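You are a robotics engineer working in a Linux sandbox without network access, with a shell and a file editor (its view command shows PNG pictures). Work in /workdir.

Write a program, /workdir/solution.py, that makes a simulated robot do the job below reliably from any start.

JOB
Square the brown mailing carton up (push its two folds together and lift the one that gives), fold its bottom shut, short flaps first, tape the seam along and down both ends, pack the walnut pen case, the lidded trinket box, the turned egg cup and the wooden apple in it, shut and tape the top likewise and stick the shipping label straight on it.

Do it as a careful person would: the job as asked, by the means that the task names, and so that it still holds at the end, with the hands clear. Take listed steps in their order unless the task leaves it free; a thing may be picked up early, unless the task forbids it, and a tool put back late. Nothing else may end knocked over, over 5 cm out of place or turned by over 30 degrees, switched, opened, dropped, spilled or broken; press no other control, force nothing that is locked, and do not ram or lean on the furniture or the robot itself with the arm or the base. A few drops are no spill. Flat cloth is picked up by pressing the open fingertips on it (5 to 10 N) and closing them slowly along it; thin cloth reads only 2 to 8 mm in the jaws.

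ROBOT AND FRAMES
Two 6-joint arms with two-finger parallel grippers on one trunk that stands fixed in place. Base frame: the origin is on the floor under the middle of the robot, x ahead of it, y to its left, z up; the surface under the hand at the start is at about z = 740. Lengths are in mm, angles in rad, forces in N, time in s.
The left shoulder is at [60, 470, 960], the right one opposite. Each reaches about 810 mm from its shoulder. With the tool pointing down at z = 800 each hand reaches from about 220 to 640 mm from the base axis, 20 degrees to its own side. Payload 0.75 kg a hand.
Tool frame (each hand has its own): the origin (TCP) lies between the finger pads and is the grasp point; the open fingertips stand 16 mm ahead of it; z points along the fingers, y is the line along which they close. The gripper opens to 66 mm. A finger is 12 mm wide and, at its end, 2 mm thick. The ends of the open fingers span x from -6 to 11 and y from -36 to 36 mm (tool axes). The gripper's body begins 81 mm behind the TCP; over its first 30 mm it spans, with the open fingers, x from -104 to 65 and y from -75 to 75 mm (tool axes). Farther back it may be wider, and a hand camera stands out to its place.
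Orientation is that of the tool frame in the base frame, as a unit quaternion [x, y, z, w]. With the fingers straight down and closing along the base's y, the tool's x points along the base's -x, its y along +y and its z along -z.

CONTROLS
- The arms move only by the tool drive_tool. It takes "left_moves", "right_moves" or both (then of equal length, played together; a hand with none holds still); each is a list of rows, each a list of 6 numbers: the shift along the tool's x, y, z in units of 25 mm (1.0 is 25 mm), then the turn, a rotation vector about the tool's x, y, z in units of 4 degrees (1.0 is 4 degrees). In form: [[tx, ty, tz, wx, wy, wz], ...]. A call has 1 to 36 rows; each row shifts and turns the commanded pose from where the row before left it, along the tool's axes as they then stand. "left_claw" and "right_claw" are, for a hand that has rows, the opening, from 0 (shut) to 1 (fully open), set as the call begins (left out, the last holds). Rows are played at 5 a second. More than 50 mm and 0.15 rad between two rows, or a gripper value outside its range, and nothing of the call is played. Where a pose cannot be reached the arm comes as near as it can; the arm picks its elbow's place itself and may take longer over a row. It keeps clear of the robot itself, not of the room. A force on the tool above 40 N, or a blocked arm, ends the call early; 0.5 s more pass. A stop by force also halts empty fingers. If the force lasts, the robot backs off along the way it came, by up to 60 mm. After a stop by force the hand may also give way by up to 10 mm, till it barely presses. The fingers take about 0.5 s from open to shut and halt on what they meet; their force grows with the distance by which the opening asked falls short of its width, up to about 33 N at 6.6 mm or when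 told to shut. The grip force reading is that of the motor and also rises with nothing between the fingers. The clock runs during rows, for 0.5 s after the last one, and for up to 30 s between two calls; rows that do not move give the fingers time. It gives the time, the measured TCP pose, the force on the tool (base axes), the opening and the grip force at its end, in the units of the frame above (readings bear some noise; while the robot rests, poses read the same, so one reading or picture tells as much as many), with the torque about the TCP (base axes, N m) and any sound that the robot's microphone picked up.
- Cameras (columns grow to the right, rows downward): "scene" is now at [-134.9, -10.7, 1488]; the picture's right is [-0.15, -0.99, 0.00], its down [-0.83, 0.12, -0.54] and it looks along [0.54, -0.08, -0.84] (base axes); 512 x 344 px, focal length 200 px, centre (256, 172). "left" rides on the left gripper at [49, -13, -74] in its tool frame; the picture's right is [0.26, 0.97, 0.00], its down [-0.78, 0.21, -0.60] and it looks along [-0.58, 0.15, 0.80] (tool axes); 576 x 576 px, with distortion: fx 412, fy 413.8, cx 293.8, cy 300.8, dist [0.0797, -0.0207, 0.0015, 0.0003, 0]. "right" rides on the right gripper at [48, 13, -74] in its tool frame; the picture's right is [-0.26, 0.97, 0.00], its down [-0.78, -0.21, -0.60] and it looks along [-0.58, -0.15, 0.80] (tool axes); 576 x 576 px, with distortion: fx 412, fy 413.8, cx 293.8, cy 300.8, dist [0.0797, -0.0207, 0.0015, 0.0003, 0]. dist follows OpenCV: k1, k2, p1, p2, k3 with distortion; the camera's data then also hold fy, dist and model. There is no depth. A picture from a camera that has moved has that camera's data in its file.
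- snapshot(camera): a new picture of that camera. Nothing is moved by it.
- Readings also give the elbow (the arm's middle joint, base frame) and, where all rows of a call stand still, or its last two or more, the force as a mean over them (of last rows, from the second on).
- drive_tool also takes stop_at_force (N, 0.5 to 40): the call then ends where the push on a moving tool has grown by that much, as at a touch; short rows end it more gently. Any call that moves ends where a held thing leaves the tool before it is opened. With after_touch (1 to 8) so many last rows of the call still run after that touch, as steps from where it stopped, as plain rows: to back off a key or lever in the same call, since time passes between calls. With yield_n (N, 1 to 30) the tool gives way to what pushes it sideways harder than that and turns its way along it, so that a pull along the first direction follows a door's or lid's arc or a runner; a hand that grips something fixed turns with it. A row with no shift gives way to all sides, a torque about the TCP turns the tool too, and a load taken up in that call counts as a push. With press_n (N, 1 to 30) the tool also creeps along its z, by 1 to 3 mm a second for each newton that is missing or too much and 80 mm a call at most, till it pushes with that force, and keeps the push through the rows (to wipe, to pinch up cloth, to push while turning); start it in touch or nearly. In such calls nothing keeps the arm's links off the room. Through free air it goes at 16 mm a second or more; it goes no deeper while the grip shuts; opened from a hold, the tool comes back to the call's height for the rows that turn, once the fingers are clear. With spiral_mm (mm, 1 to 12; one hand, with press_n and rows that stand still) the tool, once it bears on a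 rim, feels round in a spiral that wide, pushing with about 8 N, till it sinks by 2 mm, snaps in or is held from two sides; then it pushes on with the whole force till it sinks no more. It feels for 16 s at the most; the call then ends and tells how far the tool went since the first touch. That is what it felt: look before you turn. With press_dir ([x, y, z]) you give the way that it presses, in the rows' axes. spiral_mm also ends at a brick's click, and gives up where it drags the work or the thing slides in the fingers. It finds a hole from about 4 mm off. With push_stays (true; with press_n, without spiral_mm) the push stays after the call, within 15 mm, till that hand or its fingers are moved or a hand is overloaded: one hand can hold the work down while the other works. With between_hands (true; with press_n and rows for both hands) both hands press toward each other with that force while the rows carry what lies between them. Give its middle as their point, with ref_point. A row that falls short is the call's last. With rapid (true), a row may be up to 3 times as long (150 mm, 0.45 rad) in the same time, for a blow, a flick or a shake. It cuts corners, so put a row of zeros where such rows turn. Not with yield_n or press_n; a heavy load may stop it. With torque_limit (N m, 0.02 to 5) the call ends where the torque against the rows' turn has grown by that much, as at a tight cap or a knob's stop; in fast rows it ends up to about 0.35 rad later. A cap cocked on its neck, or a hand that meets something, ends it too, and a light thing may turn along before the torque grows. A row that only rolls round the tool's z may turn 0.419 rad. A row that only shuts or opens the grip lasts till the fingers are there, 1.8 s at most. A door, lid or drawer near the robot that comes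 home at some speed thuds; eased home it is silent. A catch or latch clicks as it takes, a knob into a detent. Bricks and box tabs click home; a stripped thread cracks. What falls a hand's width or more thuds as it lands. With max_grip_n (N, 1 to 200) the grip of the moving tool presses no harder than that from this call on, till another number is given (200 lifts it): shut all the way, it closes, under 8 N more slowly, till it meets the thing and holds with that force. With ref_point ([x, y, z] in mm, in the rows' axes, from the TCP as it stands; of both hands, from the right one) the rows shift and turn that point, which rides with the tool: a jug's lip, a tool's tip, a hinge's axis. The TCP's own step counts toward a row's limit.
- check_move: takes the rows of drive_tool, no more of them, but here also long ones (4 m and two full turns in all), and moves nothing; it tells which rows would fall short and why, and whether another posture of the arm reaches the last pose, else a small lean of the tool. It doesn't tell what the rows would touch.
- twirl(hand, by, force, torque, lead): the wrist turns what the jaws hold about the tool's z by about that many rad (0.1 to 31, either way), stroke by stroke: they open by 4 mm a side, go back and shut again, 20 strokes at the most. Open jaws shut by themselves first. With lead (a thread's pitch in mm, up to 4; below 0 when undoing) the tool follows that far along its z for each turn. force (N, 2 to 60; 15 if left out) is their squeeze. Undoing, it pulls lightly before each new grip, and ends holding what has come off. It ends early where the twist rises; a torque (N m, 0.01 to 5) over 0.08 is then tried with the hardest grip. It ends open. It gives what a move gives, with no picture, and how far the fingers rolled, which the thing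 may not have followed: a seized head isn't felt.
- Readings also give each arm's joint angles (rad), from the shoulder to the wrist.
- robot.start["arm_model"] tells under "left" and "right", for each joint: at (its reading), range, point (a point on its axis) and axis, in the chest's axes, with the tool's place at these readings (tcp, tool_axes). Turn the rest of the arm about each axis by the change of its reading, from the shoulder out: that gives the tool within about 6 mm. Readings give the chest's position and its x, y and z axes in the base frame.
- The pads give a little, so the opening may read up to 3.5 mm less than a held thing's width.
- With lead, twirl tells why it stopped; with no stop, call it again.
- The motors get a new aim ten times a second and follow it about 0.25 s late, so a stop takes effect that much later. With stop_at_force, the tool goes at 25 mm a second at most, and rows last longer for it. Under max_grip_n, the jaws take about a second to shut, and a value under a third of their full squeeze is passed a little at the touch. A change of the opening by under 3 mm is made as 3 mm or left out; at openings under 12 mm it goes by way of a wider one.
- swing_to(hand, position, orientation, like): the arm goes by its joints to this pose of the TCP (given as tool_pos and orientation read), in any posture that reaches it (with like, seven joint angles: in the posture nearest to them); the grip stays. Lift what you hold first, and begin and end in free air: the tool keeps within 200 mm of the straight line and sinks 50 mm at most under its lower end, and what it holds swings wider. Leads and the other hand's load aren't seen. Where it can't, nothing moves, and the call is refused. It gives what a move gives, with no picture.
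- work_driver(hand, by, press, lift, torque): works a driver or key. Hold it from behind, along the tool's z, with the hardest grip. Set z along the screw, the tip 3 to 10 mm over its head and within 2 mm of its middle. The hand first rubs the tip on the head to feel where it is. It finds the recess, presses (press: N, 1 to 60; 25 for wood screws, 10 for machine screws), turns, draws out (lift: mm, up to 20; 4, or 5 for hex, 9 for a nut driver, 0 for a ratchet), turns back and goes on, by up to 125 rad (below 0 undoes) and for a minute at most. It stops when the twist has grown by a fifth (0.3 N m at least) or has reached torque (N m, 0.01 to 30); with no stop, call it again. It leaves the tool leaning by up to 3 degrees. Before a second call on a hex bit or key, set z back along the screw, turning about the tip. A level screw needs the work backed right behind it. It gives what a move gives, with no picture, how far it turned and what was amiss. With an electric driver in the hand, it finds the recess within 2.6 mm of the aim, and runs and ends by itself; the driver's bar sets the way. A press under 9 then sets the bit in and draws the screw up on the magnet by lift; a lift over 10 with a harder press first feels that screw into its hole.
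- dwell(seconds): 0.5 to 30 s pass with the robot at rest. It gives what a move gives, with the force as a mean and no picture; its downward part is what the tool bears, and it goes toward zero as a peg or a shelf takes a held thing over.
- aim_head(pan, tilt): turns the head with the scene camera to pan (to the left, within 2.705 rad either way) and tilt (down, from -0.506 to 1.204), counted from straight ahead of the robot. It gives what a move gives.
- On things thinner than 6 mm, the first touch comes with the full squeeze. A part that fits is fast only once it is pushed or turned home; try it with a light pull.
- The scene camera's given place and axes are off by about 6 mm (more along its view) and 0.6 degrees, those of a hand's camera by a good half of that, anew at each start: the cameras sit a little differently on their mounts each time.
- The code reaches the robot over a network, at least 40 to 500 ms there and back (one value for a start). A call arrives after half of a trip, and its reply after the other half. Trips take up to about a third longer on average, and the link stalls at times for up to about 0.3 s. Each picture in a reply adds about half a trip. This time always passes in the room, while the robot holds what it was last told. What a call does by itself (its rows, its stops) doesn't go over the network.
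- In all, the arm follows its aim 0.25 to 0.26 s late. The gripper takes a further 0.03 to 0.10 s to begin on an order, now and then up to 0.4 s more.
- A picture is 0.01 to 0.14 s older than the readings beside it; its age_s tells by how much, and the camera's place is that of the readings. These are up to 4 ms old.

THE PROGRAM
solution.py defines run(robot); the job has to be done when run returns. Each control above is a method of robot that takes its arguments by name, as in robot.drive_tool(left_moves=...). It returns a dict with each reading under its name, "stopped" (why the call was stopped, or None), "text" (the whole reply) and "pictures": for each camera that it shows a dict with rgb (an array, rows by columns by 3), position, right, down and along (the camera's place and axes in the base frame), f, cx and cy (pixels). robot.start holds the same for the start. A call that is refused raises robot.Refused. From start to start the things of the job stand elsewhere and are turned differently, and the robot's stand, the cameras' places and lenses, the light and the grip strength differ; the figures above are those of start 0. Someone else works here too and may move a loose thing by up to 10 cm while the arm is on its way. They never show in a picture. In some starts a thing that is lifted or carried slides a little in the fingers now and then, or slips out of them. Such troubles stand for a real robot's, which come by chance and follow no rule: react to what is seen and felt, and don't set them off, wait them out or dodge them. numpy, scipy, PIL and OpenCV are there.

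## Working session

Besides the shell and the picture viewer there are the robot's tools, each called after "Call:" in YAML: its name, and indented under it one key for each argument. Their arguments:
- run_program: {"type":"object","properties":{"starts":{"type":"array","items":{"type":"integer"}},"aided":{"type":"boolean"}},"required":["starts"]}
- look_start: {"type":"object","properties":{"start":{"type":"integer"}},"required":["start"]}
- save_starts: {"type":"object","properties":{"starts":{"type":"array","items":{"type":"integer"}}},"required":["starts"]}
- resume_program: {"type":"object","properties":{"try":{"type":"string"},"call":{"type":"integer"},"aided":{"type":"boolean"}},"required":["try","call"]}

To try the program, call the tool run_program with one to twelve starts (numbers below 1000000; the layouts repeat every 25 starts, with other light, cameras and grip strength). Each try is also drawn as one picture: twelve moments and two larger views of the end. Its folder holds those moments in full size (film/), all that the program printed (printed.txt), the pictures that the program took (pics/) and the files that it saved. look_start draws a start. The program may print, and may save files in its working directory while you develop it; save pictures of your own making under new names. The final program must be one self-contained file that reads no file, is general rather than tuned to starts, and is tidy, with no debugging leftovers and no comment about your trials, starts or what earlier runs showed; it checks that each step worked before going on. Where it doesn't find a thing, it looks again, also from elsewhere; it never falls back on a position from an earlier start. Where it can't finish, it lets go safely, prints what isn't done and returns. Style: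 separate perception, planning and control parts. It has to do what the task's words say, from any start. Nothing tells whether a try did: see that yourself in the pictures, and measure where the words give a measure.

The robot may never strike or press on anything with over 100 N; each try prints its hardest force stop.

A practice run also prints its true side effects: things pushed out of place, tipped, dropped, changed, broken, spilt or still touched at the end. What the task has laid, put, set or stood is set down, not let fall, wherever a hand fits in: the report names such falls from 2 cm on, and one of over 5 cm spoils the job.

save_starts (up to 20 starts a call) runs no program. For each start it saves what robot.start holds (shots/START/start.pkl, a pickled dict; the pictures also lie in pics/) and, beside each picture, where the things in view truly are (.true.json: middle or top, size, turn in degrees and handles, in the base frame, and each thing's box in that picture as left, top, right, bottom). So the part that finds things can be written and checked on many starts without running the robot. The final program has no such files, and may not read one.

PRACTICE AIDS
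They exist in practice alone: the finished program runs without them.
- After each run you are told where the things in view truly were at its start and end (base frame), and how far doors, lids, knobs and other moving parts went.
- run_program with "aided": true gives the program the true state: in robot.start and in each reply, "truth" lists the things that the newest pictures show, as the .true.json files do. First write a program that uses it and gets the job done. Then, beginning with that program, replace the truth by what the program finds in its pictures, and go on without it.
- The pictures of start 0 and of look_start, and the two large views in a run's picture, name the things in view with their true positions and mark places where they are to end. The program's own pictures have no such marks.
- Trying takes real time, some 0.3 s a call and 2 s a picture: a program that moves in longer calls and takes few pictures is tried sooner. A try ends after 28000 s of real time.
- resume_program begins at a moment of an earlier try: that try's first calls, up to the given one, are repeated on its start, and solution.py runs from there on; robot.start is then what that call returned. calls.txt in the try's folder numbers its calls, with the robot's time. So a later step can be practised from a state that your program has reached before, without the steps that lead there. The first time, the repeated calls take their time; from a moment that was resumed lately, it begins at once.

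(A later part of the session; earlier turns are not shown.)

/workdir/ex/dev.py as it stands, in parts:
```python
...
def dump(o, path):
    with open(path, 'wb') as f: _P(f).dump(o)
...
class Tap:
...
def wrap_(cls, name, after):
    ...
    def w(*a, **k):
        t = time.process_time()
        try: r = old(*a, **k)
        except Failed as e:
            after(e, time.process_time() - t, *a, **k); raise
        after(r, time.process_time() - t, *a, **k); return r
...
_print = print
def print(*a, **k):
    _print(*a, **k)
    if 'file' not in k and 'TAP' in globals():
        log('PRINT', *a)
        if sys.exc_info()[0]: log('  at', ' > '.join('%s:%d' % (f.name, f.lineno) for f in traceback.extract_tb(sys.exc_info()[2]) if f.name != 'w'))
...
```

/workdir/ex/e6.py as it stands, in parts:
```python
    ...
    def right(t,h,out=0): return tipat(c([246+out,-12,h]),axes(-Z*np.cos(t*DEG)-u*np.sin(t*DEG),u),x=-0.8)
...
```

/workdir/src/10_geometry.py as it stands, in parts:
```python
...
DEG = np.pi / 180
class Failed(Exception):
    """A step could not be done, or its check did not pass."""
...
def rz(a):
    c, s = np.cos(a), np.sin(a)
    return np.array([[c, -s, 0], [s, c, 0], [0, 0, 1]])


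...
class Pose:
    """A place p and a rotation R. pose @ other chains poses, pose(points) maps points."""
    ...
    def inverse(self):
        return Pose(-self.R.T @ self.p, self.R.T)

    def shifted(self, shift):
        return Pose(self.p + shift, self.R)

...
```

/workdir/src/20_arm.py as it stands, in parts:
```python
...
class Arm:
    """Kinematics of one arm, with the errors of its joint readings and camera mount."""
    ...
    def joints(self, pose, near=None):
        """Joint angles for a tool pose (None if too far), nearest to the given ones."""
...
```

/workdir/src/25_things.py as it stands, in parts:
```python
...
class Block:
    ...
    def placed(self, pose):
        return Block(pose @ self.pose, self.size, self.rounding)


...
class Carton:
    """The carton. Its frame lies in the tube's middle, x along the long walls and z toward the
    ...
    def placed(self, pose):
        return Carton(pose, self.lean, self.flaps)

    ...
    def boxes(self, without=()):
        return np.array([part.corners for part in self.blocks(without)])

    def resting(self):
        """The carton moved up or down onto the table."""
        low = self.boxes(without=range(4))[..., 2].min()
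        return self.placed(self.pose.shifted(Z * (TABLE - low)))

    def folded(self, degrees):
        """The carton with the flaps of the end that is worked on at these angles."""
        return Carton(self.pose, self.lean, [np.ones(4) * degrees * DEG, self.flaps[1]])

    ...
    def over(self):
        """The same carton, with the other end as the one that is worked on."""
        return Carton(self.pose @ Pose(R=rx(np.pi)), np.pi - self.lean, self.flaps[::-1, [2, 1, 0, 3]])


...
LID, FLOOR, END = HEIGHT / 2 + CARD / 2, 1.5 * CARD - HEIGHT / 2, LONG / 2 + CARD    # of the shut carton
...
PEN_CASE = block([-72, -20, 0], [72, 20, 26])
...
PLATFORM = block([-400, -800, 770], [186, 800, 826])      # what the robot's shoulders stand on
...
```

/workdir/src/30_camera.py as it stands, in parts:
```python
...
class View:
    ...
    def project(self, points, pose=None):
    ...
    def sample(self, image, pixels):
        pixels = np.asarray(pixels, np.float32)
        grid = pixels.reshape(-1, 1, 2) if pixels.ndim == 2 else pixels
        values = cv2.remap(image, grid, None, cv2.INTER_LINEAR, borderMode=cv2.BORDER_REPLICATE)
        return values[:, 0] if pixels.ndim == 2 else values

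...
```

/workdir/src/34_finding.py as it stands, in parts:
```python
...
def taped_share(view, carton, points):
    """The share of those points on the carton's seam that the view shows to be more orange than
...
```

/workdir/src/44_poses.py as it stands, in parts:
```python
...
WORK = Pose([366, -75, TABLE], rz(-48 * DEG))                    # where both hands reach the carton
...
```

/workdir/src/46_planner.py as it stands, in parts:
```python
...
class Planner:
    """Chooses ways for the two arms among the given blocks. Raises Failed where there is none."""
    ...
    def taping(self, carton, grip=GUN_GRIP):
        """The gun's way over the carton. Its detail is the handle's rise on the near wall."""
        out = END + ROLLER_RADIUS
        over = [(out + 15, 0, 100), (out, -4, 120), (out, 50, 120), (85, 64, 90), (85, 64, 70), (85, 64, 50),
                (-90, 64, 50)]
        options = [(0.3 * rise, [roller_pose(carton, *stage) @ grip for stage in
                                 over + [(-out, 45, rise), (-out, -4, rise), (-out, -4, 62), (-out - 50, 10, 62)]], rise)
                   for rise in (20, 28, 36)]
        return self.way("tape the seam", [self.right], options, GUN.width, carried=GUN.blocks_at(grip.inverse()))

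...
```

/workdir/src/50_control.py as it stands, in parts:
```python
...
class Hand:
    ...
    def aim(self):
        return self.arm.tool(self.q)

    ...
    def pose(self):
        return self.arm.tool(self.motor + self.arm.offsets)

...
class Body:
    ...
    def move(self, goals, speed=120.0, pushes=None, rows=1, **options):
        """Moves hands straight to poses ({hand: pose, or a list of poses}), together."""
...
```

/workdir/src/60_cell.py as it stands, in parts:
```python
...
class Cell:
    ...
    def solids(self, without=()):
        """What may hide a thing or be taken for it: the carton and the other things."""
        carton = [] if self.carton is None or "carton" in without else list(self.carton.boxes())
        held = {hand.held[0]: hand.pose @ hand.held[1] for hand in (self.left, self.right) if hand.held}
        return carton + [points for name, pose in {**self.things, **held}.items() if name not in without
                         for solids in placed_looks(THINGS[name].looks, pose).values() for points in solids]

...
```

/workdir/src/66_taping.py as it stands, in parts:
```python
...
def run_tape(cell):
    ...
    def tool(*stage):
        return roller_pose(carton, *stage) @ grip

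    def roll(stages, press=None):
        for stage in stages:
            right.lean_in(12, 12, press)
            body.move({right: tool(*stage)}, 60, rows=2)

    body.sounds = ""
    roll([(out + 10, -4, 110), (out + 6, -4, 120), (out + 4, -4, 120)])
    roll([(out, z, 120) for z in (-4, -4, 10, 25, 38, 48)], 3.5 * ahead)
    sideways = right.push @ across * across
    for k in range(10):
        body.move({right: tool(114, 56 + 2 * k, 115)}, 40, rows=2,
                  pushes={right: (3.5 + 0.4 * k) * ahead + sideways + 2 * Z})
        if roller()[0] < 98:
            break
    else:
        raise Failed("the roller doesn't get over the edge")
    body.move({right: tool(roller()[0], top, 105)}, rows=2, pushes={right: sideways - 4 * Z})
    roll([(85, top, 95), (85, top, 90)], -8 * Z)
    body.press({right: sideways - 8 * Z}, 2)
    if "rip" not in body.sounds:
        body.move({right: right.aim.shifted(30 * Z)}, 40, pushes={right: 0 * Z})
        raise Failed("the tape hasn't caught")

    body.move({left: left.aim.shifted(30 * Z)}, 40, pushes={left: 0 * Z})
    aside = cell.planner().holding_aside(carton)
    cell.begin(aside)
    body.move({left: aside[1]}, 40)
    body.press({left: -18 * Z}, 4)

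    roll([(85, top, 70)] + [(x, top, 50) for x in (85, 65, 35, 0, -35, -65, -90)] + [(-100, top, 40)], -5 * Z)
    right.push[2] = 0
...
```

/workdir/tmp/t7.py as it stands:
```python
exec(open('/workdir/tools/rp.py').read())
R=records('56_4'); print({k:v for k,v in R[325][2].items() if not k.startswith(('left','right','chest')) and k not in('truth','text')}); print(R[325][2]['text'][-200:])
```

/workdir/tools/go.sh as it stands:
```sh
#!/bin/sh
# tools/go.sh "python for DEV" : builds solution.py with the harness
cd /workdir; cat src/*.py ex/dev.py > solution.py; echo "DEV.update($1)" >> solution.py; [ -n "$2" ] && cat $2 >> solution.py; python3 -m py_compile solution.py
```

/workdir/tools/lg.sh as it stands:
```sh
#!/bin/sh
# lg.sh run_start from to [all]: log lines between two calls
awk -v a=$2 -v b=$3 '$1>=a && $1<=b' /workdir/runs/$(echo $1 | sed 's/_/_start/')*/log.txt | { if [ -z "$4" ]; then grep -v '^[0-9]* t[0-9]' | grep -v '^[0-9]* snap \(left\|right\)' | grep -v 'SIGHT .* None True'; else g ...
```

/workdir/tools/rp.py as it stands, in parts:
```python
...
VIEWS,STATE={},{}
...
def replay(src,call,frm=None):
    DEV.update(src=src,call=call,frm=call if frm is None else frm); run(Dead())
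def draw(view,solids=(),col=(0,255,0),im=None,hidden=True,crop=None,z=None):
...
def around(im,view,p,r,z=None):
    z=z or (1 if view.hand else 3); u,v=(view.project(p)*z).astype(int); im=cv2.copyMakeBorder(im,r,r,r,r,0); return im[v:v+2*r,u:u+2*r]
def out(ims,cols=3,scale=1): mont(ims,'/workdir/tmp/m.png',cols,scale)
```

```bash
cd /workdir; W=170 tools/lg.sh 058_4 286 361 | tail -32; cat > tmp/t6.py <<'EOF'
exec(open('/workdir/tools/rp.py').read())
replay('58_4',361)
cell=JOB.cell; ims=[]
for n in sorted(VIEWS)[-4:]:
    v=VIEWS[n]; c=cell.carton; im=draw(v); z=1 if v.hand else 3
    for end in (-1,1):
      for points in ([[end * x, 0, LID] for x in range(5, 100, 10)], [[end * END, 0, z] for z in range(24, 46, 4)]):
        px=v.project(c.pose(np.array(points)[:, None] + np.outer([-9, 9, -46, 46], Y)))
        for p in px.reshape(-1,2): cv2.circle(im,tuple(((p+.5)*z).astype(int).tolist()),1,(0,255,0),-1)
        if end<0: print(n,v.hand,taped_share(v,c,points),(100*v.sample(v.warmth,px)).mean(0))
    ims.append(im if v.hand else cv2.resize(around(im,v,c.pose.p,150),(576,576)))
out(ims,4,.55)
EOF
python3 tmp/t6.py
```

```text
288 WAY tape the seam room 41 cost 6 right
293 snap scene bbf=90 bw=90 fbf=90 ftf=1 lbf=90 ltf=0 lw=90 rbf=90
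293 TRACK run_tape:2455<tape:2622 [351.8 -82.1 861.8] yaw -44.9 lean 90.0 [90. 90. 90. 90.] err [ 1.7 -1.6 0.8] spread 1.0 yaw 0.4 0.1s
294 snap scene bbf=90 bw=90 fbf=90 ftf=1 lbf=90 ltf=0 lw=90 rbf=90
295 HELD (([-0.6, 0. , 2. ]), ([ 0. , -1.2, 0. ])) 0.7s
295 WAY tape the seam room 40 cost 6 right
305 TEXT heard: rip
307 TEXT heard: rip
311 WAY hold the carton room 60 cost 0 left
316 TEXT heard: rip
317 TEXT heard: rip
318 TEXT heard: rip
319 TEXT heard: rip
320 TEXT heard: rip
321 TEXT heard: rip
322 TEXT heard: rip
327 TEXT heard: rip
329 TEXT heard: rip
333 TEXT heard: snap
338 WAY take the tape gun room 31 cost 0 right
344 snap scene rbf=90 rtf=-0 rw=90
345 HELD (([-0.3, 0. , 0.9]), ([-0., 0., -0.])) 0.7s
353 snap scene 
355 TRACK check_tape:2521<tape:2625 [351.3 -80.6 861.8] yaw -45.1 lean 90.0 [90. 90. 90. 90.] err [ 2. -0.2 0.8] spread 0.0 yaw 0.2 0.2s
361 PRINT Trouble with the step 'tape the bottom': the tape isn't on all of the seam.
361 at attempt:2638 > tape:2625 > check_tape:2532
361 PRINT failed at call 361
361 PRINT ended at call 361
Trouble with the step 'tape the bottom': the tape isn't on all of the seam.
ended at call 361
354 left 1.0 [36.9 37.  18.3 18.6]
354 left 1.0 [35.  35.2 17.2 17.8]
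355 right 1.0 [34.7 34.2 18.  18.4]
355 right 0.3333333333333333 [22.5 33.6 17.4 26.1]
357 left 1.0 [37.2 37.  18.4 18.7]
357 left 1.0 [32.5 32.2 17.1 17.2]
360 right None [23.  26.4 18.  18.4]
360 right None [20.5 24.7 18.2 18.2]
```

View /workdir/tmp/m.png

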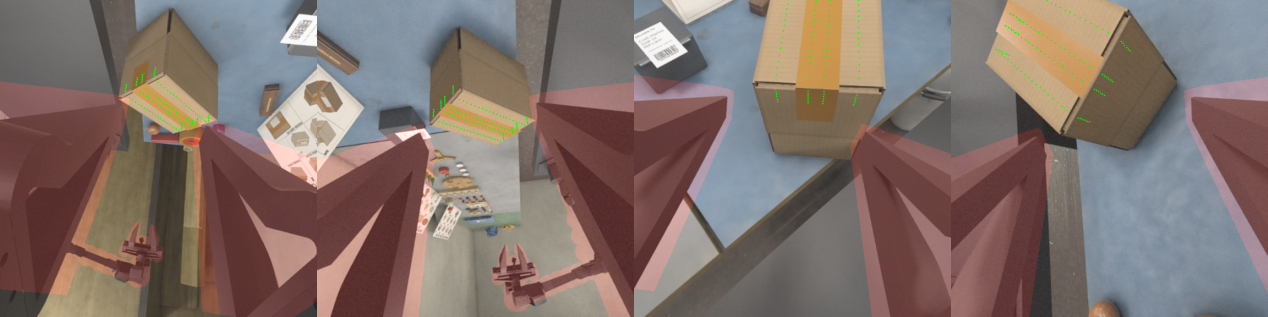

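```bash
cd /workdir; cat > tmp/t7.py <<'EOF'
exec(open('/workdir/tools/rp.py').read())
L=[]
def f(r,t,b,paths,*a,**k):
    h=b.right; c=JOB.cell.carton
    if h.point.any() and h in paths: I=c.pose.inverse(); L.append('%d aim %s at %s push %s F %s %s'%(TAP.n,I(h.aim(h.point)),I(h.pose(h.point)),h.push@c.pose.R,h.force@c.pose.R,b.reply.get('heard') or ''))
wrap_(Body,'follow',f)
replay(sys.argv[1],int(sys.argv[2]))
_print('\n'.join(L[:int(sys.argv[3])]))
EOF
python3 tmp/t7.py 58_4 340 40; sed -n 1,14p runs/047_start4/printed.txt | cut -c1-160; grep -n "def rollto" -A14 ex/dev_old.py | cut -c1-220
```

```text
ended at call 340
296 aim [130.4  -0.   -4. ] at [129.5  -2.4  -5.6] push [0.  0.6 0.5] F [-2.5 -2.1 -1.8] 
297 aim [126.4  -0.   -4. ] at [125.4  -0.8  -3.9] push [0.3 1.9 0.9] F [-2.5 -2.8 -2.4] 
298 aim [124.4  -0.   -4. ] at [123.8  -0.3  -3.5] push [0.5 2.4 0.9] F [ 1.6  1.8 -3.2] 
299 aim [120.4   0.   -4. ] at [116.9  -0.1  -6.3] push [-3.5  2.6  0.7] F [ 5.   1.6 -6.5] 
300 aim [120.4   0.   -4. ] at [117.   -0.   -6.2] push [-3.5  2.4  1.5] F [ 5.4  2.7 -7. ] 
301 aim [120.4   0.   10. ] at [116.4   0.6   8.2] push [-3.5  2.2  2.3] F [ 4.1  0.1 -7.5] 
302 aim [120.4  -0.   25. ] at [116.3   1.3  23.3] push [-3.5  1.7  3.1] F [ 3.6  1.1 -7.9] 
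303 aim [120.4   0.   38. ] at [116.    0.9  37.6] push [-3.5  0.7  3.8] F [ 3.5  0.6 -7. ] 
304 aim [120.4   0.   48. ] at [116.    0.9  46.7] push [-3.5  0.1  4.1] F [ 3.8 -0.  -6.5] 
305 aim [114.  -0.  56.] at [106.1   0.5  60.3] push [-3.5  0.1  2. ] F [ 5.2  2.8 -2.7] rip
306 aim [114.  -0.  58.] at [87.5  0.  64.4] push [-3.9  0.1  2. ] F [ 1.   1.6 -5.3] 
307 aim [87.5 -0.  64.2] at [83.4 -2.5 63. ] push [-0.   0.1 -4. ] F [1.4 3.1 0. ] rip
308 aim [85.  -0.  64.2] at [83.5 -2.4 62.1] push [ 0.7  1.6 -8. ] F [1.7 2.4 3.5] 
309 aim [85.  -0.  64.2] at [82.9 -1.6 62.2] push [ 1.   3.1 -8. ] F [0.2 1.8 2.4] 
310 aim [85.  -0.  64.2] at [83.  -2.9 62.4] push [-0.   0.1 -8. ] F [1.6 3.1 3.9] 
315 aim [85.  -0.  64.2] at [86.8 -3.5 63.7] push [ 0.4  2.3 -5. ] F [ 0.8 -0.2  0.7] 
316 aim [85.   0.  64.2] at [88.4  0.  63.7] push [ 0.1  4.3 -5. ] F [ 2.  -1.9  2.2] rip
317 aim [65.  -0.  64.2] at [69.3  0.1 63.4] push [-0.4  4.3 -5. ] F [ 2.4 -1.8  2.8] rip
318 aim [35.   0.  64.2] at [35.9 -0.3 63.5] push [-1.1  4.2 -5. ] F [ 2.5 -2.   1.7] rip
319 aim [ 0.   0.  64.2] at [ 2.  -1.  63.4] push [-1.3  4.4 -5. ] F [ 2.3 -3.4  1.5] rip
320 aim [-35.    0.   64.2] at [-33.1   1.4  63.1] push [-1.7  5.  -5. ] F [ 2.5 -2.9  2.3] rip
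321 aim [-65.    0.   64.2] at [-63.7   0.   63.1] push [-1.9  4.3 -5. ] F [ 2.6 -1.6  1.5] rip
322 aim [-90.    0.   64.2] at [-90.1  -0.1  63. ] push [-2.1  4.4 -5. ] F [ 2.9 -1.9  1.9] rip
323 aim [-100.     0.    64.2] at [-99.3   0.8  62.4] push [-2.1  4.4 -5. ] F [ 3.4 -2.1  2.3] 
324 aim [-112.   -0.   59.] at [-118.1   -0.9   55.1] push [-2.3  3.8  0.8] F [ 2.5 -2.4 -2.9] 
325 aim [-121.4    0.    53. ] at [-123.4   -0.2   49. ] push [-1.4  3.5  1.6] F [ 3.  -2.8 -2.6] 
326 aim [-121.4    0.    40. ] at [-122.9    1.    41.2] push [-1.2  3.1  2.6] F [ 2.9 -2.5 -2.9] 
327 aim [-120.4    0.    32. ] at [-121.1    1.8   34.7] push [3.5 2.6 2.3] F [-5.  -0.3 -2.3] rip
328 aim [-120.4   -0.    20. ] at [-120.9    0.4   20.2] push [3.5 1.7 1.8] F [-4.6  0.4 -2.2] 
329 aim [-120.4    0.     6. ] at [-120.8    0.5    5.4] push [3.5 1.5 1.7] F [-5.5 -0.3 -2.3] rip
330 aim [-120.4   -0.    -4. ] at [-120.8    0.5   -4.6] push [3.5 1.1 1.9] F [-3.8 -0.6 -2.3] 
331 aim [-120.4    0.    -4. ] at [-119.1   -1.    -7.4] push [3.5 0.8 2.1] F [-8.   2.6 -5.8] 
332 aim [-120.4    0.    -4. ] at [-117.6    0.5   -6.5] push [3.5 1.1 3.3] F [-7.3  3.  -5.9] 
333 aim [-120.4    0.    -4. ] at [-119.3    0.    -3.6] push [3.5 0.5 4.3] F [-7.3  3.6 -6. ] snap
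334 aim [-170.4    0.    10. ] at [-167.3   -2.1    1.8] push [0. 0. 0.] F [ 2.5 -2.  -4.2] 
222 heard: rip
wall [117.    1.5  47.5] [-3.5 -2.1  5.5]
225 heard: rip
over [116.9  -2.5  51. ]
over [116.6  -2.9  51.8]
227 heard: rip
over [113.3  -1.9  57.5]
over [85.9  1.1 66.5]
229 heard: rip
230 85 64 95 lag [3.6 3.3 1.5] push [ 0.9  0.3 -8. ] F [0.4 2.1 4.1] 21.7
231 85 64 90 lag [1.6 2.8 1.5] push [ 1.6  2.4 -8. ] F [0.8 3.6 2.9] 21.7
233 carton [368.7 -86.9 861.2] x [ 74.4 -66.8  -0. ] z [  0.   0. 100.] lean 89.8 [[90, 90, 90, 90], [2, 0, 0, 1]] miss 0.6 10
234 gun [-0.9  0.2 -1.3] 21.7 []
236 carton [368.6 -86.9 861.2] x [ 74.5 -66.7   0. ] z [ -0.1  -0.  100. ] lean 89.8 [[90, 90, 90, 90], [2, 0, 0, 1]] miss 0.6 10
259:def rollto(b,c,grip,pts,press=5,quiet=False):
260-    R=b.right; t=-c.pose.R[:,0]; R.point=grip.inverse()(ROLLER)
261-    for x,z,e,a in pts:
262-        N=None if a is None else -press*(c.pose.R@[np.cos(a*DEG),0,np.sin(a*DEG)])
263-        R.lean_in(12,12,N); b.move({R:gun_at(c.pose([x,0,z]),t,e)@grip},60,rows=2)
264-        if not quiet: print(b.robot.n,int(x),int(z),int(e),'lag',R.lag@c.pose.R,'push',R.push@c.pose.R,'F',R.force@c.pose.R,R.gap)
```

```bash
cd /workdir; W=150 tools/lg.sh 058_4 266 277 hold_shut; grep -n "rip" runs/044_start4/printed.txt | head -3;  grep -n "wall\|T(120" ex/e21.py | cut -c1-200; sed -n 25,26p ex/e21.py | cut -c1-250; tail -22 runs/044_start4/printed.txt | cut -c1-170
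```

```text
266 t479 hold_shut:2437<tape:2620 | l [302.1 -28.9 968.4] lag [-0.9 0.1 1.1] F [ 1 -1 3] push [0. 0. 0.] gap 65.7
267 t480 trace:1773<hold_shut:2438 | l [302.3 -29.5 965.2] lag [-1.1 0.7 -2.2] F [ 0 -1 5] push [-0.3 0.2 0.7] gap 57.8
268 t481 trace:1773<hold_shut:2438 | l [302. -29.5 959.4] lag [-0.8 0.7 -2.9] F [0 0 6] push [-0.7 0.9 -0.8] gap 49.8
269 t483 trace:1773<hold_shut:2438 | l [301.9 -29.2 951. ] lag [-0.8 0.4 -1. ] F [ 1 -1 7] push [-1. 1.4 -2.6] gap 43.3
270 t484 trace:1773<hold_shut:2438 | l [301.4 -29.2 947.2] lag [-0.3 0.4 -3.7] F [0 0 8] push [-1.3 1.8 -3.3] gap 38.0
271 t485 trace:1773<hold_shut:2438 | l [301.3 -29.5 939.7] lag [-0.2 0.7 -2.7] F [ 0 0 10] push [-1.4 2.1 -5.7] gap 34.6
272 t486 trace:1773<hold_shut:2438 | l [301.2 -29.7 932.1] lag [-0.1 0.9 -1.6] F [ 0 -1 10] push [-1.6 2.6 -7.4] gap 34.2
273 t487 trace:1773<hold_shut:2438 | l [301.2 -29.7 931.8] lag [-0.1 0.9 -1.3] F [ 0 1 11] push [-1.8 3.1 -8.5] gap 34.2
274 t488 trace:1773<hold_shut:2438 | l [301.2 -29.7 931.7] lag [-0.1 0.9 -1.2] F [ 0 1 12] push [-2. 3.6 -9.3] gap 34.2
21:224 heard: rip
25:    b.move({R:T(120,0,100)},20); b.move({R:T(120,0,100)},rows=4,pushes={R:5*t}); show(b,R); c2=see(b,c); snap(b,'right')
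26:    b.move({R:T(120,50,100)},25); show(b,R); see(b,c); gun()
    b.move({R:T(120,0,100)},20); b.move({R:T(120,0,100)},rows=4,pushes={R:5*t}); show(b,R); c2=see(b,c); snap(b,'right')
    b.move({R:T(120,50,100)},25); show(b,R); see(b,c); gun()
190 carton [369.5 -85.3 861.2] x [ 74.  -67.2  -0.2] z [  0.1  -0.1 100. ] lean 89.9 [[49, 87, 47, 87], [1, 0, 0, 1]] miss 1.0 11
200  l [316.2 -36.3 930.8] err [0.2 0.3 0.8] [0.2 0.1 0.4] F [-0.8  2.1 12.5] push [ -0.3  -1.1 -13.5] gap 33.8
201 carton [369.2 -86.2 861.1] x [ 74.4 -66.8  -0.1] z [ -0.   -0.1 100. ] lean 89.9 [[90, 90, 90, 90], [1, 0, 0, 1]] miss 0.5 11
202 snap left  bbf=90 btf=0 bw=90 fbf=90 ftf=1 lbf=90 ltf=1 lw=90 rbf=90 rw=90 ('c', [314.0, -141.0, 861.0], -43.0, 90)
checkpoint closed call 202
214 gun [-1.3  0.4 -0.7] 21.7 []
215 snap right  bbf=90 bw=90 fbf=90 ftf=2 lbf=90 ltf=1 lw=90 rbf=90 rw=90 ('c', [313.0, -141.0, 861.0], -43.0, 90) ('red tape gun', [517.0, -231.0, 993.0], 134.0, 91)
checkpoint gun call 215
217  r [ 502.9 -203.1 1035.5] err [-4.3  6.9 -2.1] [-1.7 -1.6  0.6] F [ 5.4 -1.2 -5.1] push [-3.7  3.3  0. ] gap 21.7
218 carton [368.8 -86.8 861.2] x [ 74.3 -67.    0.1] z [  0.    0.1 100. ] lean 89.8 [[90, 90, 90, 90], [2, 0, 0, 1]] miss 0.6 10
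219 snap right  bbf=90 bw=90 fbf=90 ftf=2 lbf=90 ltf=1 lw=90 rbf=90 rw=90 ('c', [313.0, -141.0, 861.0], -43.0, 90) ('red tape gun', [503.0, -214.0, 991.0], 136.0, 90)
220  r [ 501.6 -199.7 1080.3] err [-5.7 10.4 -7.4] [-2.9 -1.9  1.8] F [ 1.4 -1.4 -7.9] push [-3.7  3.3  0. ] gap 21.7
221 carton [368.8 -86.8 861.2] x [ 74.3 -67.    0.1] z [  0.    0.1 100. ] lean 89.8 [[90, 90, 90, 90], [2, 0, 0, 1]] miss 0.6 10
222 gun [-1.2 -0.3 -0.3] 21.7 []
223  r [ 491.  -197.2 1089.9] err [  4.   -5.3 -16.8] [-2.5  0.6 -0.9] F [ 5.3  0.5 -5.2] push [-0. -0. -6.] gap 21.7
224 heard: rip
224  r [ 427.4 -141.4 1090.1] err [ 18.2 -19.2 -20.3] [-6.1 -2.6 -2.8] F [ 9.  -3.4 -5.8] push [-0. -0. -6.] gap 25.8
225 carton [368.7 -86.8 861.4] x [ 74.4 -66.8   0.2] z [ -0.3  -0.  100. ] lean 89.8 [[90, 90, 90, 90], [2, 0, 0, 1]] miss 0.6 10
226 gun [ -3.4 -12.2   1.3] 25.8 []
227 snap left  bbf=90 bw=90 fbf=90 ftf=2 lbf=90 ltf=1 lw=90 rbf=90 rw=90 ('c', [313.0, -141.0, 862.0], -43.0, 90) ('red tape gun', [443.0, -168.0, 1054.0], -46.0, 89)
228 snap right  bbf=90 bw=90 fbf=90 ftf=2 lbf=90 ltf=1 lw=90 rbf=90 rw=90 ('c', [313.0, -141.0, 862.0], -43.0, 90) ('red tape gun', [442.0, -168.0, 1054.0], -46.0, 89)
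checkpoint half call 228
```

```bash
cd /workdir; cat > tmp/e1.py <<'EOF'
import sys; sys.path.append('/workdir/tools'); from ed import sub
sub('66','''    roll([(out + 10, -4, 110), (out + 6, -4, 120), (out + 4, -4, 120)])
    roll([(out, z, 120) for z in (-4, -4, 10, 25, 38, 48)], 3.5 * ahead)
''','''    for force in (4.5, 6, 7.5):
        roll([(out + 10, -6, 125), (out + 6, -6, 138), (out + 4, -6, 138)])
        roll([(out, z, 138) for z in (-6, -6, 4, 14, 25)], force * ahead)
        if "rip" in body.sounds:
            break
        body.move({right: tool(out + 12, 25, 138)}, 40, rows=3, pushes={right: 0 * Z})
    else:
        raise Failed("the tape doesn't catch")
    roll([(out, 38, 128), (out, 48, 120)], 3.5 * ahead)
''')
sub('66','''    if "rip" not in body.sounds:
        body.move({right: right.aim.shifted(30 * Z)}, 40, pushes={right: 0 * Z})
        raise Failed("the tape hasn't caught")
''','')
sub('46','(out + 15, 0, 100), (out, -4, 120), (out, 50, 120)','(out + 15, 0, 100), (out, -6, 138), (out, 25, 138), (out, 50, 120)')
EOF
python3 tmp/e1.py; cat > tmp/t7.py <<'EOF'
exec(compile(''.join(open(f).read() for f in sorted(__import__('glob').glob('/workdir/src/*.py'))),'s','exec'))
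np.set_printoptions(precision=2, suppress=True, linewidth=220)
P=Planner(Arm('left'),Arm('right'),[PLATFORM])
for c in (Carton(WORK).resting().folded(90),Carton(WORK).resting().folded(90).over().placed(WORK).resting().folded(90)):
  for d,yaw in ((0,0),(-15,4),(15,-4)):
    c2=c.placed(Pose(c.pose.p+[d,0,0],rz(yaw*DEG)@c.pose.R)); w=P.taping(c2); print(c2.pose.p,w.room,w.detail,w.start,P.right.joints(w[1],w.start),w[1].p)
EOF
python3 tmp/t7.py
```

```text
[366.  -75.  861.8] 46.47878967009717 20 [ 0.37  0.13  2.22 -0.5  -0.84  0.52] [ 0.15  0.45  2.11 -0.67 -1.09  1.19] [ 553.79 -283.57  954.75]
[351.  -75.  861.8] 38.58410682151309 20 [ 0.36  0.14  2.2  -0.6  -0.87  0.59] [ 0.16  0.46  2.07 -0.74 -1.1   1.23] [ 552.89 -269.96  954.75]
[381.  -75.  861.8] 46.47878967009717 20 [ 0.38  0.12  2.23 -0.39 -0.82  0.45] [ 0.15  0.43  2.15 -0.59 -1.08  1.14] [ 553.79 -296.16  954.75]
[366.  -75.  792.2] 23.168003281474853 36 [ 0.37  0.33  2.25 -0.42 -1.06  0.39] [ 0.15  0.66  2.08 -0.62 -1.23  1.07] [ 553.79 -283.57  885.15]
[351.  -75.  792.2] 3.0314012587755066 36 [ 0.36  0.34  2.24 -0.51 -1.07  0.44] [ 0.16  0.67  2.04 -0.69 -1.23  1.11] [ 552.89 -269.96  885.15]
[381.  -75.  792.2] 23.168003281474512 36 [ 0.38  0.33  2.27 -0.33 -1.05  0.34] [ 0.15  0.65  2.11 -0.55 -1.24  1.03] [ 553.79 -296.16  885.15]
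```

```bash
cd /workdir; python3 tools/mock.py 4 | tail -1; tools/go.sh "once=True,src='53_4',call=262"
```

```text
  OK calls 571 pics 121 t 1074 cpu 11
```

Call:
resume_program:
  try: "053_start4"
  call: 262
  aided: true

```text
start 4: the program ran to its end; ended at 876 s after 214 calls; force stops 0; side effects: none; picture: runs/059_start4/film.png
truly, at the start (base frame, mm): brown mailing carton middle [405.0, -150.0, 742.0], turned -90.0 degrees; walnut pen case middle [667.0, -227.0, 753.0], turned -71.0 degrees; brown mailing carton inside top [360.0, -150.0, 813.0], turned -90.0 degrees; lidded trinket box middle [514.0, 12.0, 761.0], turned -66.0 degrees; turned egg cup middle [420.0, 12.0, 761.0], turned 89.0 degrees; wooden apple middle [360.0, 170.0, 760.0], turned -154.0 degrees; shipping label middle [598.0, 80.0, 815.0], turned -90.0 degrees; brown mailing carton front bottom flap middle [319.0, -150.0, 742.0], turned to 0.0 degrees (shut 90.0, open 0.0); brown mailing carton back bottom flap middle [319.0, -290.0, 751.0], turned to 0.0 degrees (shut 90.0, open 0.0); brown mailing carton back wall middle [405.0, -290.0, 751.0], turned to 178.0 degrees (shut 90.0, open 0.0); brown mailing carton left bottom flap middle [323.0, -115.0, 748.0], turned to 0.0 degrees (shut 90.0, open 0.0); brown mailing carton left wall middle [405.0, -115.0, 748.0], turned to 2.0 degrees (shut 90.0, open 0.0); brown mailing carton front top flap middle [491.0, -150.0, 742.0], turned to 0.0 degrees (shut 90.0, open 0.0); brown mailing carton back top flap middle [491.0, -290.0, 751.0], turned to 0.0 degrees (shut 90.0, open 0.0); brown mailing carton left top flap middle [487.0, -115.0, 748.0], turned to 0.0 degrees (shut 90.0, open 0.0); red tape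 gun middle [434.0, -526.0, 769.0], turned 10.0 degrees
truly, at the end (base frame, mm): brown mailing carton middle [364.0, -30.0, 792.0], turned -35.0 degrees; walnut pen case middle [667.0, -227.0, 753.0], turned -71.0 degrees; brown mailing carton inside top [322.0, -88.0, 748.0], turned -35.0 degrees; lidded trinket box middle [566.0, -443.0, 761.0], turned 174.0 degrees; turned egg cup middle [466.0, -625.0, 761.0], turned -46.0 degrees; wooden apple middle [292.0, -483.0, 760.0], turned -110.0 degrees; shipping label middle [598.0, 80.0, 815.0], turned -90.0 degrees; brown mailing carton back top flap middle [276.0, -154.0, 878.0], turned to -14.0 degrees (shut 90.0, open 0.0); red tape gun middle [429.0, -525.0, 769.0], turned 11.0 degrees
truly, parts that move: brown mailing carton front bottom flap turns from 90 (shut) to 0 (open) degrees: 0 at the start, 0 to 90.3 on the way, 90.1 at the end; brown mailing carton back bottom flap turns from 90 (shut) to 0 (open) degrees: 0 at the start, 0 to 90.3 on the way, 90.1 at the end; brown mailing carton back wall turns from 90 (shut) to 0 (open) degrees: 178 at the start, 90.1 to 178 on the way, 90.2 at the end; brown mailing carton left bottom flap turns from 90 (shut) to 0 (open) degrees: 0 at the start, 0 to 90 on the way, 89.9 at the end; brown mailing carton left wall turns from 90 (shut) to 0 (open) degrees: 2 at the start, 2 to 89.9 on the way, 89.8 at the end; brown mailing carton front top flap turns from 90 (shut) to 0 (open) degrees: 0 at the start, -51.4 to 1.2 on the way, -23.7 at the end; brown mailing carton back top flap turns from 90 (shut) to 0 (open) degrees: 0 at the start, -39.3 to 1 on the way, -14 at the end; brown mailing carton left top flap turns from 90 (shut) to 0 (open) degrees: 0 at the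 start, 0 to 0 on the way, 0 at the end
Trouble with the step 'pack the pen case': the pen case isn't where it seems to be.
failed at call 476
ended at call 476
```

```bash
cd /workdir; W=190 tools/lg.sh 059_4 294 476 | grep -v "TEXT heard: rip" | grep -v "^[0-9]* snap scene $" | tail -62
```

```text
294 snap scene bbf=90 bw=90 fbf=90 ftf=1 lbf=90 ltf=0 lw=90 rbf=90
295 HELD (([1.4, 0. , 1.2]), ([ 0., -1., -0.])) 0.8s
295 WAY tape the seam room 41 cost 6 right
312 WAY hold the carton room 60 cost 0 left
334 TEXT heard: snap
339 WAY take the tape gun room 32 cost 0 right
347 snap scene rbf=90 rtf=-0 rw=90
348 HELD (([-0.9, 0. , 4.5]), ([ 0., -4., -0.])) 0.7s
348 WAY take the tape gun room 34 cost 0 right
363 TRACK check_tape:2525<tape:2629 [350.9 -80.3 861.8] yaw -45.2 lean 90.0 [90. 90. 90. 90.] err [1.5 0.2 0.8] spread 0.0 yaw 0.1 0.2s
369 STEP 6 tip the carton over t672
370 snap scene rbf=90
372 TRACK tip_over:2338<attempt:2642 [350.9 -80.5 861.8] yaw -45.3 lean 90.0 [90. 90. 90. 90.] err [1.5 0.1 0.8] spread 0.0 yaw 0.0 0.3s
372 WAY tip the carton over room 21 cost 0 left
372 WAY tip the carton over room 29 cost 0 right
390 snap scene ftf=1 rtf=-0 rw=90
392 TRACK tip_over:2354<attempt:2642 [ 385.1 -135.5 813.4] yaw -66.6 lean 90.0 [0. 0. 0. 0.] err [1.6 0.3 0.3] spread 0.2 yaw -0.3 0.3s
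392 STEP 7 stand it upright t722
393 snap scene ftf=1 rtf=-0 rw=90
395 TRACK stand_up:2316<attempt:2642 [ 385.1 -135.4 813.4] yaw -66.6 lean 90.0 [0. 0. 0. 0.] err [1.6 0.3 0.3] spread 0.2 yaw -0.3 0.3s
395 WAY stand the carton up room 16 cost 0 right
415 TRACK stand_up:2331<attempt:2642 [363.3 -75.1 792.2] yaw -48.0 lean 90.0 [0. 0. 0. 0.] err [ 0.4 -0.6 0.2] spread 0.0 yaw 0.3 0.2s
415 STEP 8 spread the flaps t758
418 TRACK spread_flaps:2360<attempt:2642 [363.4 -75.1 792.2] yaw -48.0 lean 90.0 [0. 0. 0. 0.] err [ 0.5 -0.6 0.2] spread 0.0 yaw 0.3 0.2s
418 WAY spread the flaps room 30 cost 0 left
418 WAY spread the flaps room 29 cost 0 right
442 snap scene btf=-14
444 TRACK spread_flaps:2367<attempt:2642 [331.4 -87.3 792.2] yaw -34.8 lean 90.0 [-67. 0. -63. 0.] err [1. 0.7 0.2] spread 0.0 yaw -0.5 0.5s
444 STEP 9 pack the pen case t807
445 snap scene btf=-14
447 TRACK pack:2184<attempt:2642 [331.4 -87.3 792.2] yaw -34.8 lean 90.0 [-67. 0. -63. 0.] err [1.1 0.7 0.2] spread 0.0 yaw -0.5 0.2s
448 snap scene btf=-14
448 MOVING None 0.0s
448 WAY take the tape gun room 32 cost 0 right
448 MOVING None 0.0s
448 WAY take the tape gun room 32 cost 0 right
448 MOVING None 0.0s
448 WAY draw the item nearer room 18 cost 16 right
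448 WAY draw the item nearer room 18 cost 16 right
451 SIGHT pen case right False [ 677.5 -224.6] -68 0.1s
453 snap scene btf=-14
453 WAY draw the item nearer room 18 cost 16 right
457 SIGHT pen case right False [ 677.6 -224.7] -69 0.1s
459 snap scene btf=-14
459 WAY draw the item nearer room 18 cost 16 right
463 SIGHT pen case right False [ 677.2 -223.9] -70 0.1s
465 snap scene btf=-14
465 WAY draw the item nearer room 18 cost 16 right
468 SIGHT pen case right False [ 677.1 -224. ] -70 0.1s
470 snap scene btf=-14
470 WAY draw the item nearer room 19 cost 16 right
474 SIGHT pen case right False [ 676.8 -223.7] -70 0.1s
476 snap scene btf=-14
476 PRINT Trouble with the step 'pack the pen case': the pen case isn't where it seems to be.
476 at attempt:2642 > <lambda>:2594 > pack:2204 > rake:2062 > approach:1974
476 PRINT failed at call 476
476 PRINT ended at call 476
```

View /workdir/runs/059_start4/film.png

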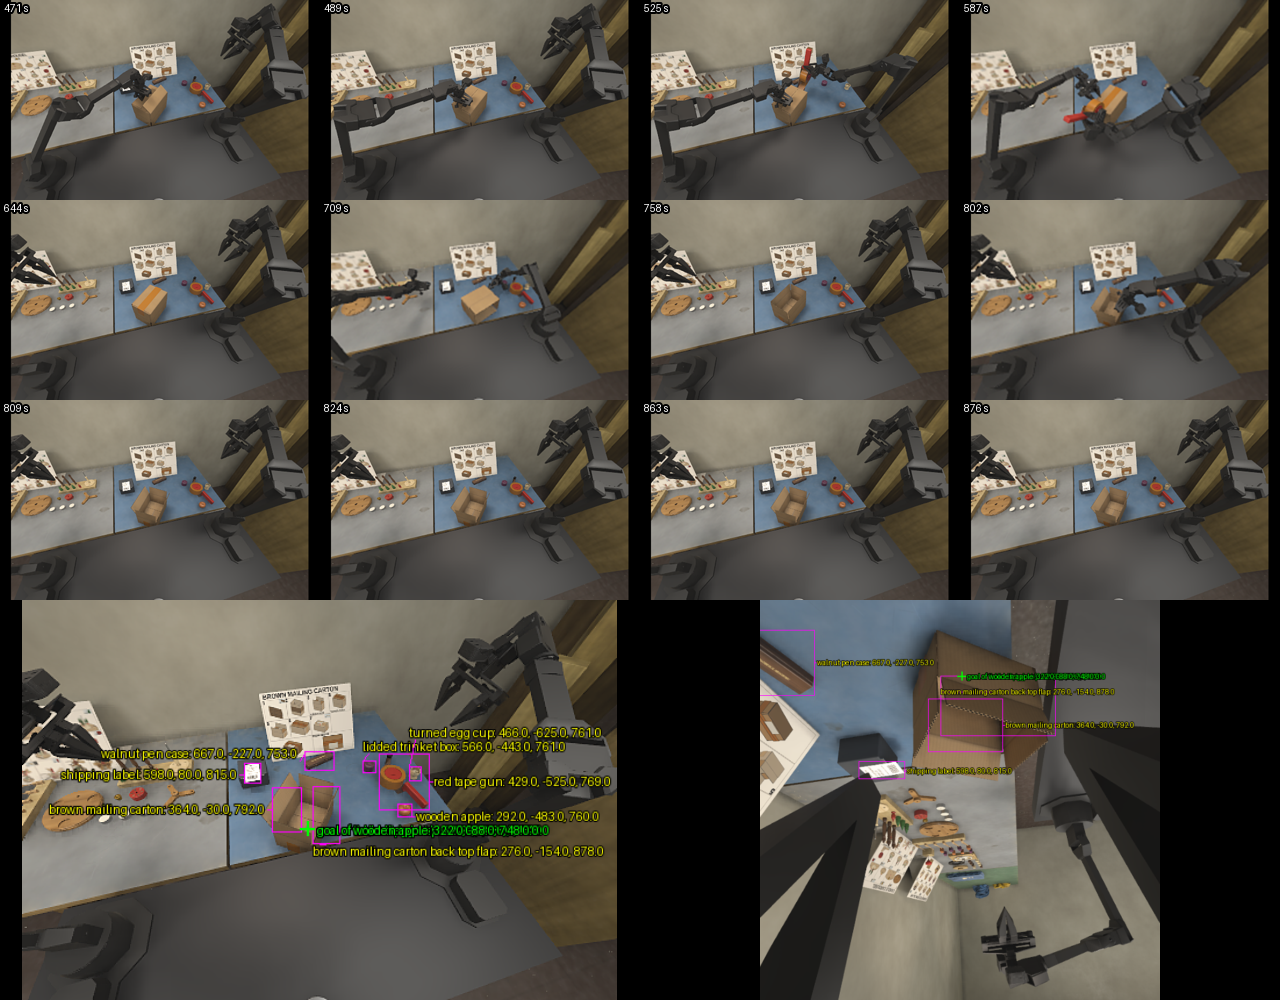

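```bash
cd /workdir; W=215 tools/lg.sh 059_4 418 441 . | sed 's/trace:[0-9]*<//; s/spread_flaps/s/; s/gap [0-9.]*//g'; grep -n -i "splay" -A7 ex/e25.py | cut -c1-250 | head -24
```

```text
418 snap right 
418 TRACK s:2360<attempt:2642 [363.4 -75.1 792.2] yaw -48.0 lean 90.0 [0. 0. 0. 0.] err [ 0.5 -0.6 0.2] spread 0.0 yaw 0.3 0.2s
418 WAY spread the flaps room 30 cost 0 left
418 WAY spread the flaps room 29 cost 0 right
419 t767 begin:1866<s:2360 | l [373.4 -3.2 940.9] lag [ 1. -1.4 9.7] F [-4 6 -1] push [0. 0. 0.] 
420 t772 begin:1866<s:2360 | r [290.4 -80.4 943.2] lag [1.7 1.7 7.3] F [ 0 -1 0] push [0. 0. 0.] 
421 t774 s:2361<attempt:2642 | l [369.1 -6.1 898.4] lag [5.3 1.5 7.2] F [ 0 -1 4] push [0. 0. 0.]  | r [292.9 -79.4 903. ] lag [-0.9 0.7 2.5] F [2 1 6] push [0. 0. 0.] 
422 t775 s:2362 | l [375.4 -2.1 902.2] lag [5.2 3.1 6.2] F [-4 0 -1] push [ 1.4 -0.4 4.7]  | r [287.2 -84.8 904.7] lag [-1.3 0.6 3.7] F [4 5 0] push [-0.2 0.2 1.6] 
423 t776 s:2362 | l [382.1 2.2 905.5] lag [4.7 4.4 5.5] F [-2 -2 -2] push [2.5 0. 8.8]  | r [282.2 -87.9 910.1] lag [-2.5 -1.9 0.8] F [4 4 0] push [-0.5 0.4 4. ] 
424 t777 s:2362 | l [388.9 6.6 909.7] lag [4.5 5.9 1.5] F [-1 -5 0] push [ 3. 1.1 10. ]  | r [275.1 -95. 911.3] lag [-1.9 -0.7 -0.2] F [6 6 1] push [-1.8 -1.1 4.5] 
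425 t778 s:2362 | l [395.2 12.6 911.2] lag [ 4.6 5.7 -0.3] F [-1 -8 1] push [ 3.2 2.8 10. ]  | r [ 267.8 -100.9 909.7] lag [-1.1 -0.6 1.2] F [6 7 0] push [-2.6 -1.8 4.4] 
426 t780 s:2362 | l [404.3 23.1 907. ] lag [1.8 0.9 1.4] F [-5 -2 2] push [3.4 4.4 9.9]  | r [ 260.7 -106.7 907. ] lag [-0.3 -0.5 1.4] F [ 6 7 -1] push [-3.1 -2.3 5.1] 
427 t781 s:2362 | l [407.7 26.8 904.5] lag [4.5 2.6 0.8] F [-4 -4 1] push [ 3.8 4.4 10. ]  | r [ 255.2 -111.2 904.7] lag [-0.8 -1.4 0.6] F [ 6 7 -1] push [-3.3 -2.6 6. ] 
428 t782 s:2362 | l [423.4 39.1 900.6] lag [-5.9 -4.9 -0.3] F [-2 -2 4] push [ 4.4 4.1 10. ]  | r [ 250.7 -115.9 901.4] lag [-1.7 -1.5 -1.2] F [6 6 1] push [-3.8 -3.6 6.4] 
429 t783 s:2362 | l [440. 55.5 890.8] lag [-17.3 -16.7 4. ] F [-2 2 0] push [3.5 3.3 9.6]  | r [ 239.3 -122. 891.6] lag [4.6 0. 3.2] F [2 3 0] push [-4.3 -4.2 5.6] 
430 t784 s:2362 | l [430. 47. 885.2] lag [-3.5 -4.8 2.5] F [-1 0 1] push [ 1.3 0.2 10. ]  | r [ 236.6 -126.7 884.6] lag [3.5 1.2 3.1] F [1 3 1] push [-2.4 -3.6 7.7] 
431 t786 s:2362 | l [430.6 46.6 878.5] lag [-0.5 -1.1 1.9] F [-2 1 1] push [ 1.2 -1. 10. ]  | r [ 237.1 -129.4 880. ] lag [-0.7 0.6 0.4] F [0 2 1] push [-0.8 -2.5 9.7] 
432 t787 s:2362 | l [432.1 47.1 871.6] lag [-0. 0.1 0.4] F [2 0 1] push [ 1.3 -1.3 10. ]  | r [ 234.9 -131.7 870. ] lag [-0.3 1.2 2.1] F [1 0 2] push [-1. -2.2 9.9] 
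433 t788 s:2362 | l [433.9 48.7 863.8] lag [ 0. 0.2 -0.2] F [ 0 -1 1] push [ 1.3 -1.3 10. ]  | r [ 232.4 -131.9 862.8] lag [ 0.2 -0.3 0.9] F [1 0 3] push [-1. -1.6 10. ] 
434 t789 s:2362 | l [433.5 48.2 855.2] lag [ 0.2 0.4 -0.4] F [ 1 -1 0] push [ 1.2 -1.2 9.9]  | r [ 232.1 -131.7 854.5] lag [ 0.8 -0.2 0.4] F [0 1 2] push [-0.9 -1.7 10. ] 
435 t790 s:2362 | l [433.8 48.1 846.7] lag [-0.4 0.4 -0.6] F [2 0 1] push [ 1.2 -1. 9.7]  | r [ 231.6 -131.6 845. ] lag [ 1.6 -0.1 1. ] F [0 0 2] push [-0.6 -1.8 10. ] 
436 t792 s:2362 | l [430.2 45.1 837.8] lag [ 1.1 1.5 -0. ] F [ 2 -1 1] push [ 0.9 -0.8 9.2]  | r [ 233.9 -128.4 843.8] lag [ 1.4 -1.4 -6. ] F [ -7 -11 19] push [ 0.1 -1.6 10. ] 
437 t793 s:2362 | l [429.5 44.2 829.1] lag [-0.5 0.3 0.4] F [ 1 -1 2] push [ 1. -0.4 9.2]  | r [ 236.1 -121.8 843.3] lag [ 1.5 -5.9 -13.7] F [-12 -16 32] push [ 0.4 -2.2 6.2] 
438 t794 s:2362 | l [428.7 44.2 828.1] lag [0.3 0.4 1.4] F [ 1 -1 1] push [ 0.7 -0.1 9.5]  | r [ 240.2 -126.3 829.4] lag [-2.7 -1.5 0.2] F [-1 1 8] push [ 0.2 -5.2 -2.5] 
439 t797 s:2363<attempt:2642 | l [421.5 39.5 936.6] lag [ 0.4 -1.4 9.5] F [-5 6 -2] push [0. 0. 0.]  | r [ 244.7 -122.9 941.6] lag [-0. 1.5 4.6] F [ 0 0 -2] push [0. 0. 0.] 
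440 t802 park:1884<s:2366 | l [ 332.6 326. 1183.8] lag [-0.5 -0.3 3.8] F [3 0 2] push [0. 0. 0.] 
441 t807 park:1884<s:2366 | r [ 312.4 -468.5 1181. ] lag [ 0.7 -2.1 2.6] F [ 0 1 -2] push [0. 0. 0.] 
4:def unsplay(b,c,A):
5-    W={}
6-    for h,k in zip((b.left,b.right),(2,0)):
7-        a0=c.flaps[0,k]/DEG
8-        W[h]=best_way(h.arm,[(0,[flap_grip(c,k,a0,s,side,sg).backed(50)]+[flap_grip(c,k,a,s,side,sg) for a in np.linspace(a0,A,9)],(sg,s,side)) for sg in (1,-1) for s in (50,) for side in (30,)],hand_balls(26),room_for(b,h,[p for i,p in enumerate(c
9-    print('gap',W[b.left].gap_to(W[b.right]))
10-    for h in W: route(b,h,W[h].start,c,gap=26)
11-    b.move({h:W[h][1] for h in W},60); b.settle(*W)
--
16:def splay(b,c,T):
17-    W={}; A=np.linspace(22,T,9)
18-    for h,k,s in ((b.left,2,45),(b.right,0,-45)):
19-        def cands():
20-            for side in (0,10,20):
21-                Rm=c.hinge(k).R@ry(side*np.sign(s)*DEG)@rx(20*DEG)@axes(-Z,Y); w=[]
22-                for a in A:
23-                    F=c.flap(k,0,a*DEG); w.append(tipat(F([s,CARD/2,55])+F.R[:,1]*4.6*abs(F.R[:,1]@Rm[:,0]),Rm))
--
53:    route(b,R,PARK['right'],c); c=splay(b,c,-100); b.robot.dwell(seconds=20); c=see(b,c); save('splayed',b,c=c)
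54-    if c.flaps[0,0]==0: c.flaps[0,::2]=-.9
55:    c=unsplay(b,c,10); save('unsplayed',b,c=c)
```

```bash
cd /workdir; cat > tmp/t6.py <<'EOF'
exec(open('/workdir/tools/rp.py').read())
replay('59_4',452,416)
cell=JOB.cell; ims=[]
for n in (442,443,444):
    v=VIEWS[n]; im=draw(v,cell.carton.boxes()); ims.append(im if v.hand else cv2.resize(around(im,v,cell.carton.pose.p,150),(576,576)))
v=VIEWS[451]; ims.append(draw(v,[cell.things['pen case'](PEN_CASE.corners)]))
out(ims,4,.55)
dump(([VIEWS[n] for n in (442,443,444,451)],cell.carton,cell.solids(['carton']),cell.things),'/workdir/tmp/fl.pkl')
EOF
python3 tmp/t6.py
```

```text
ended at call 452
```

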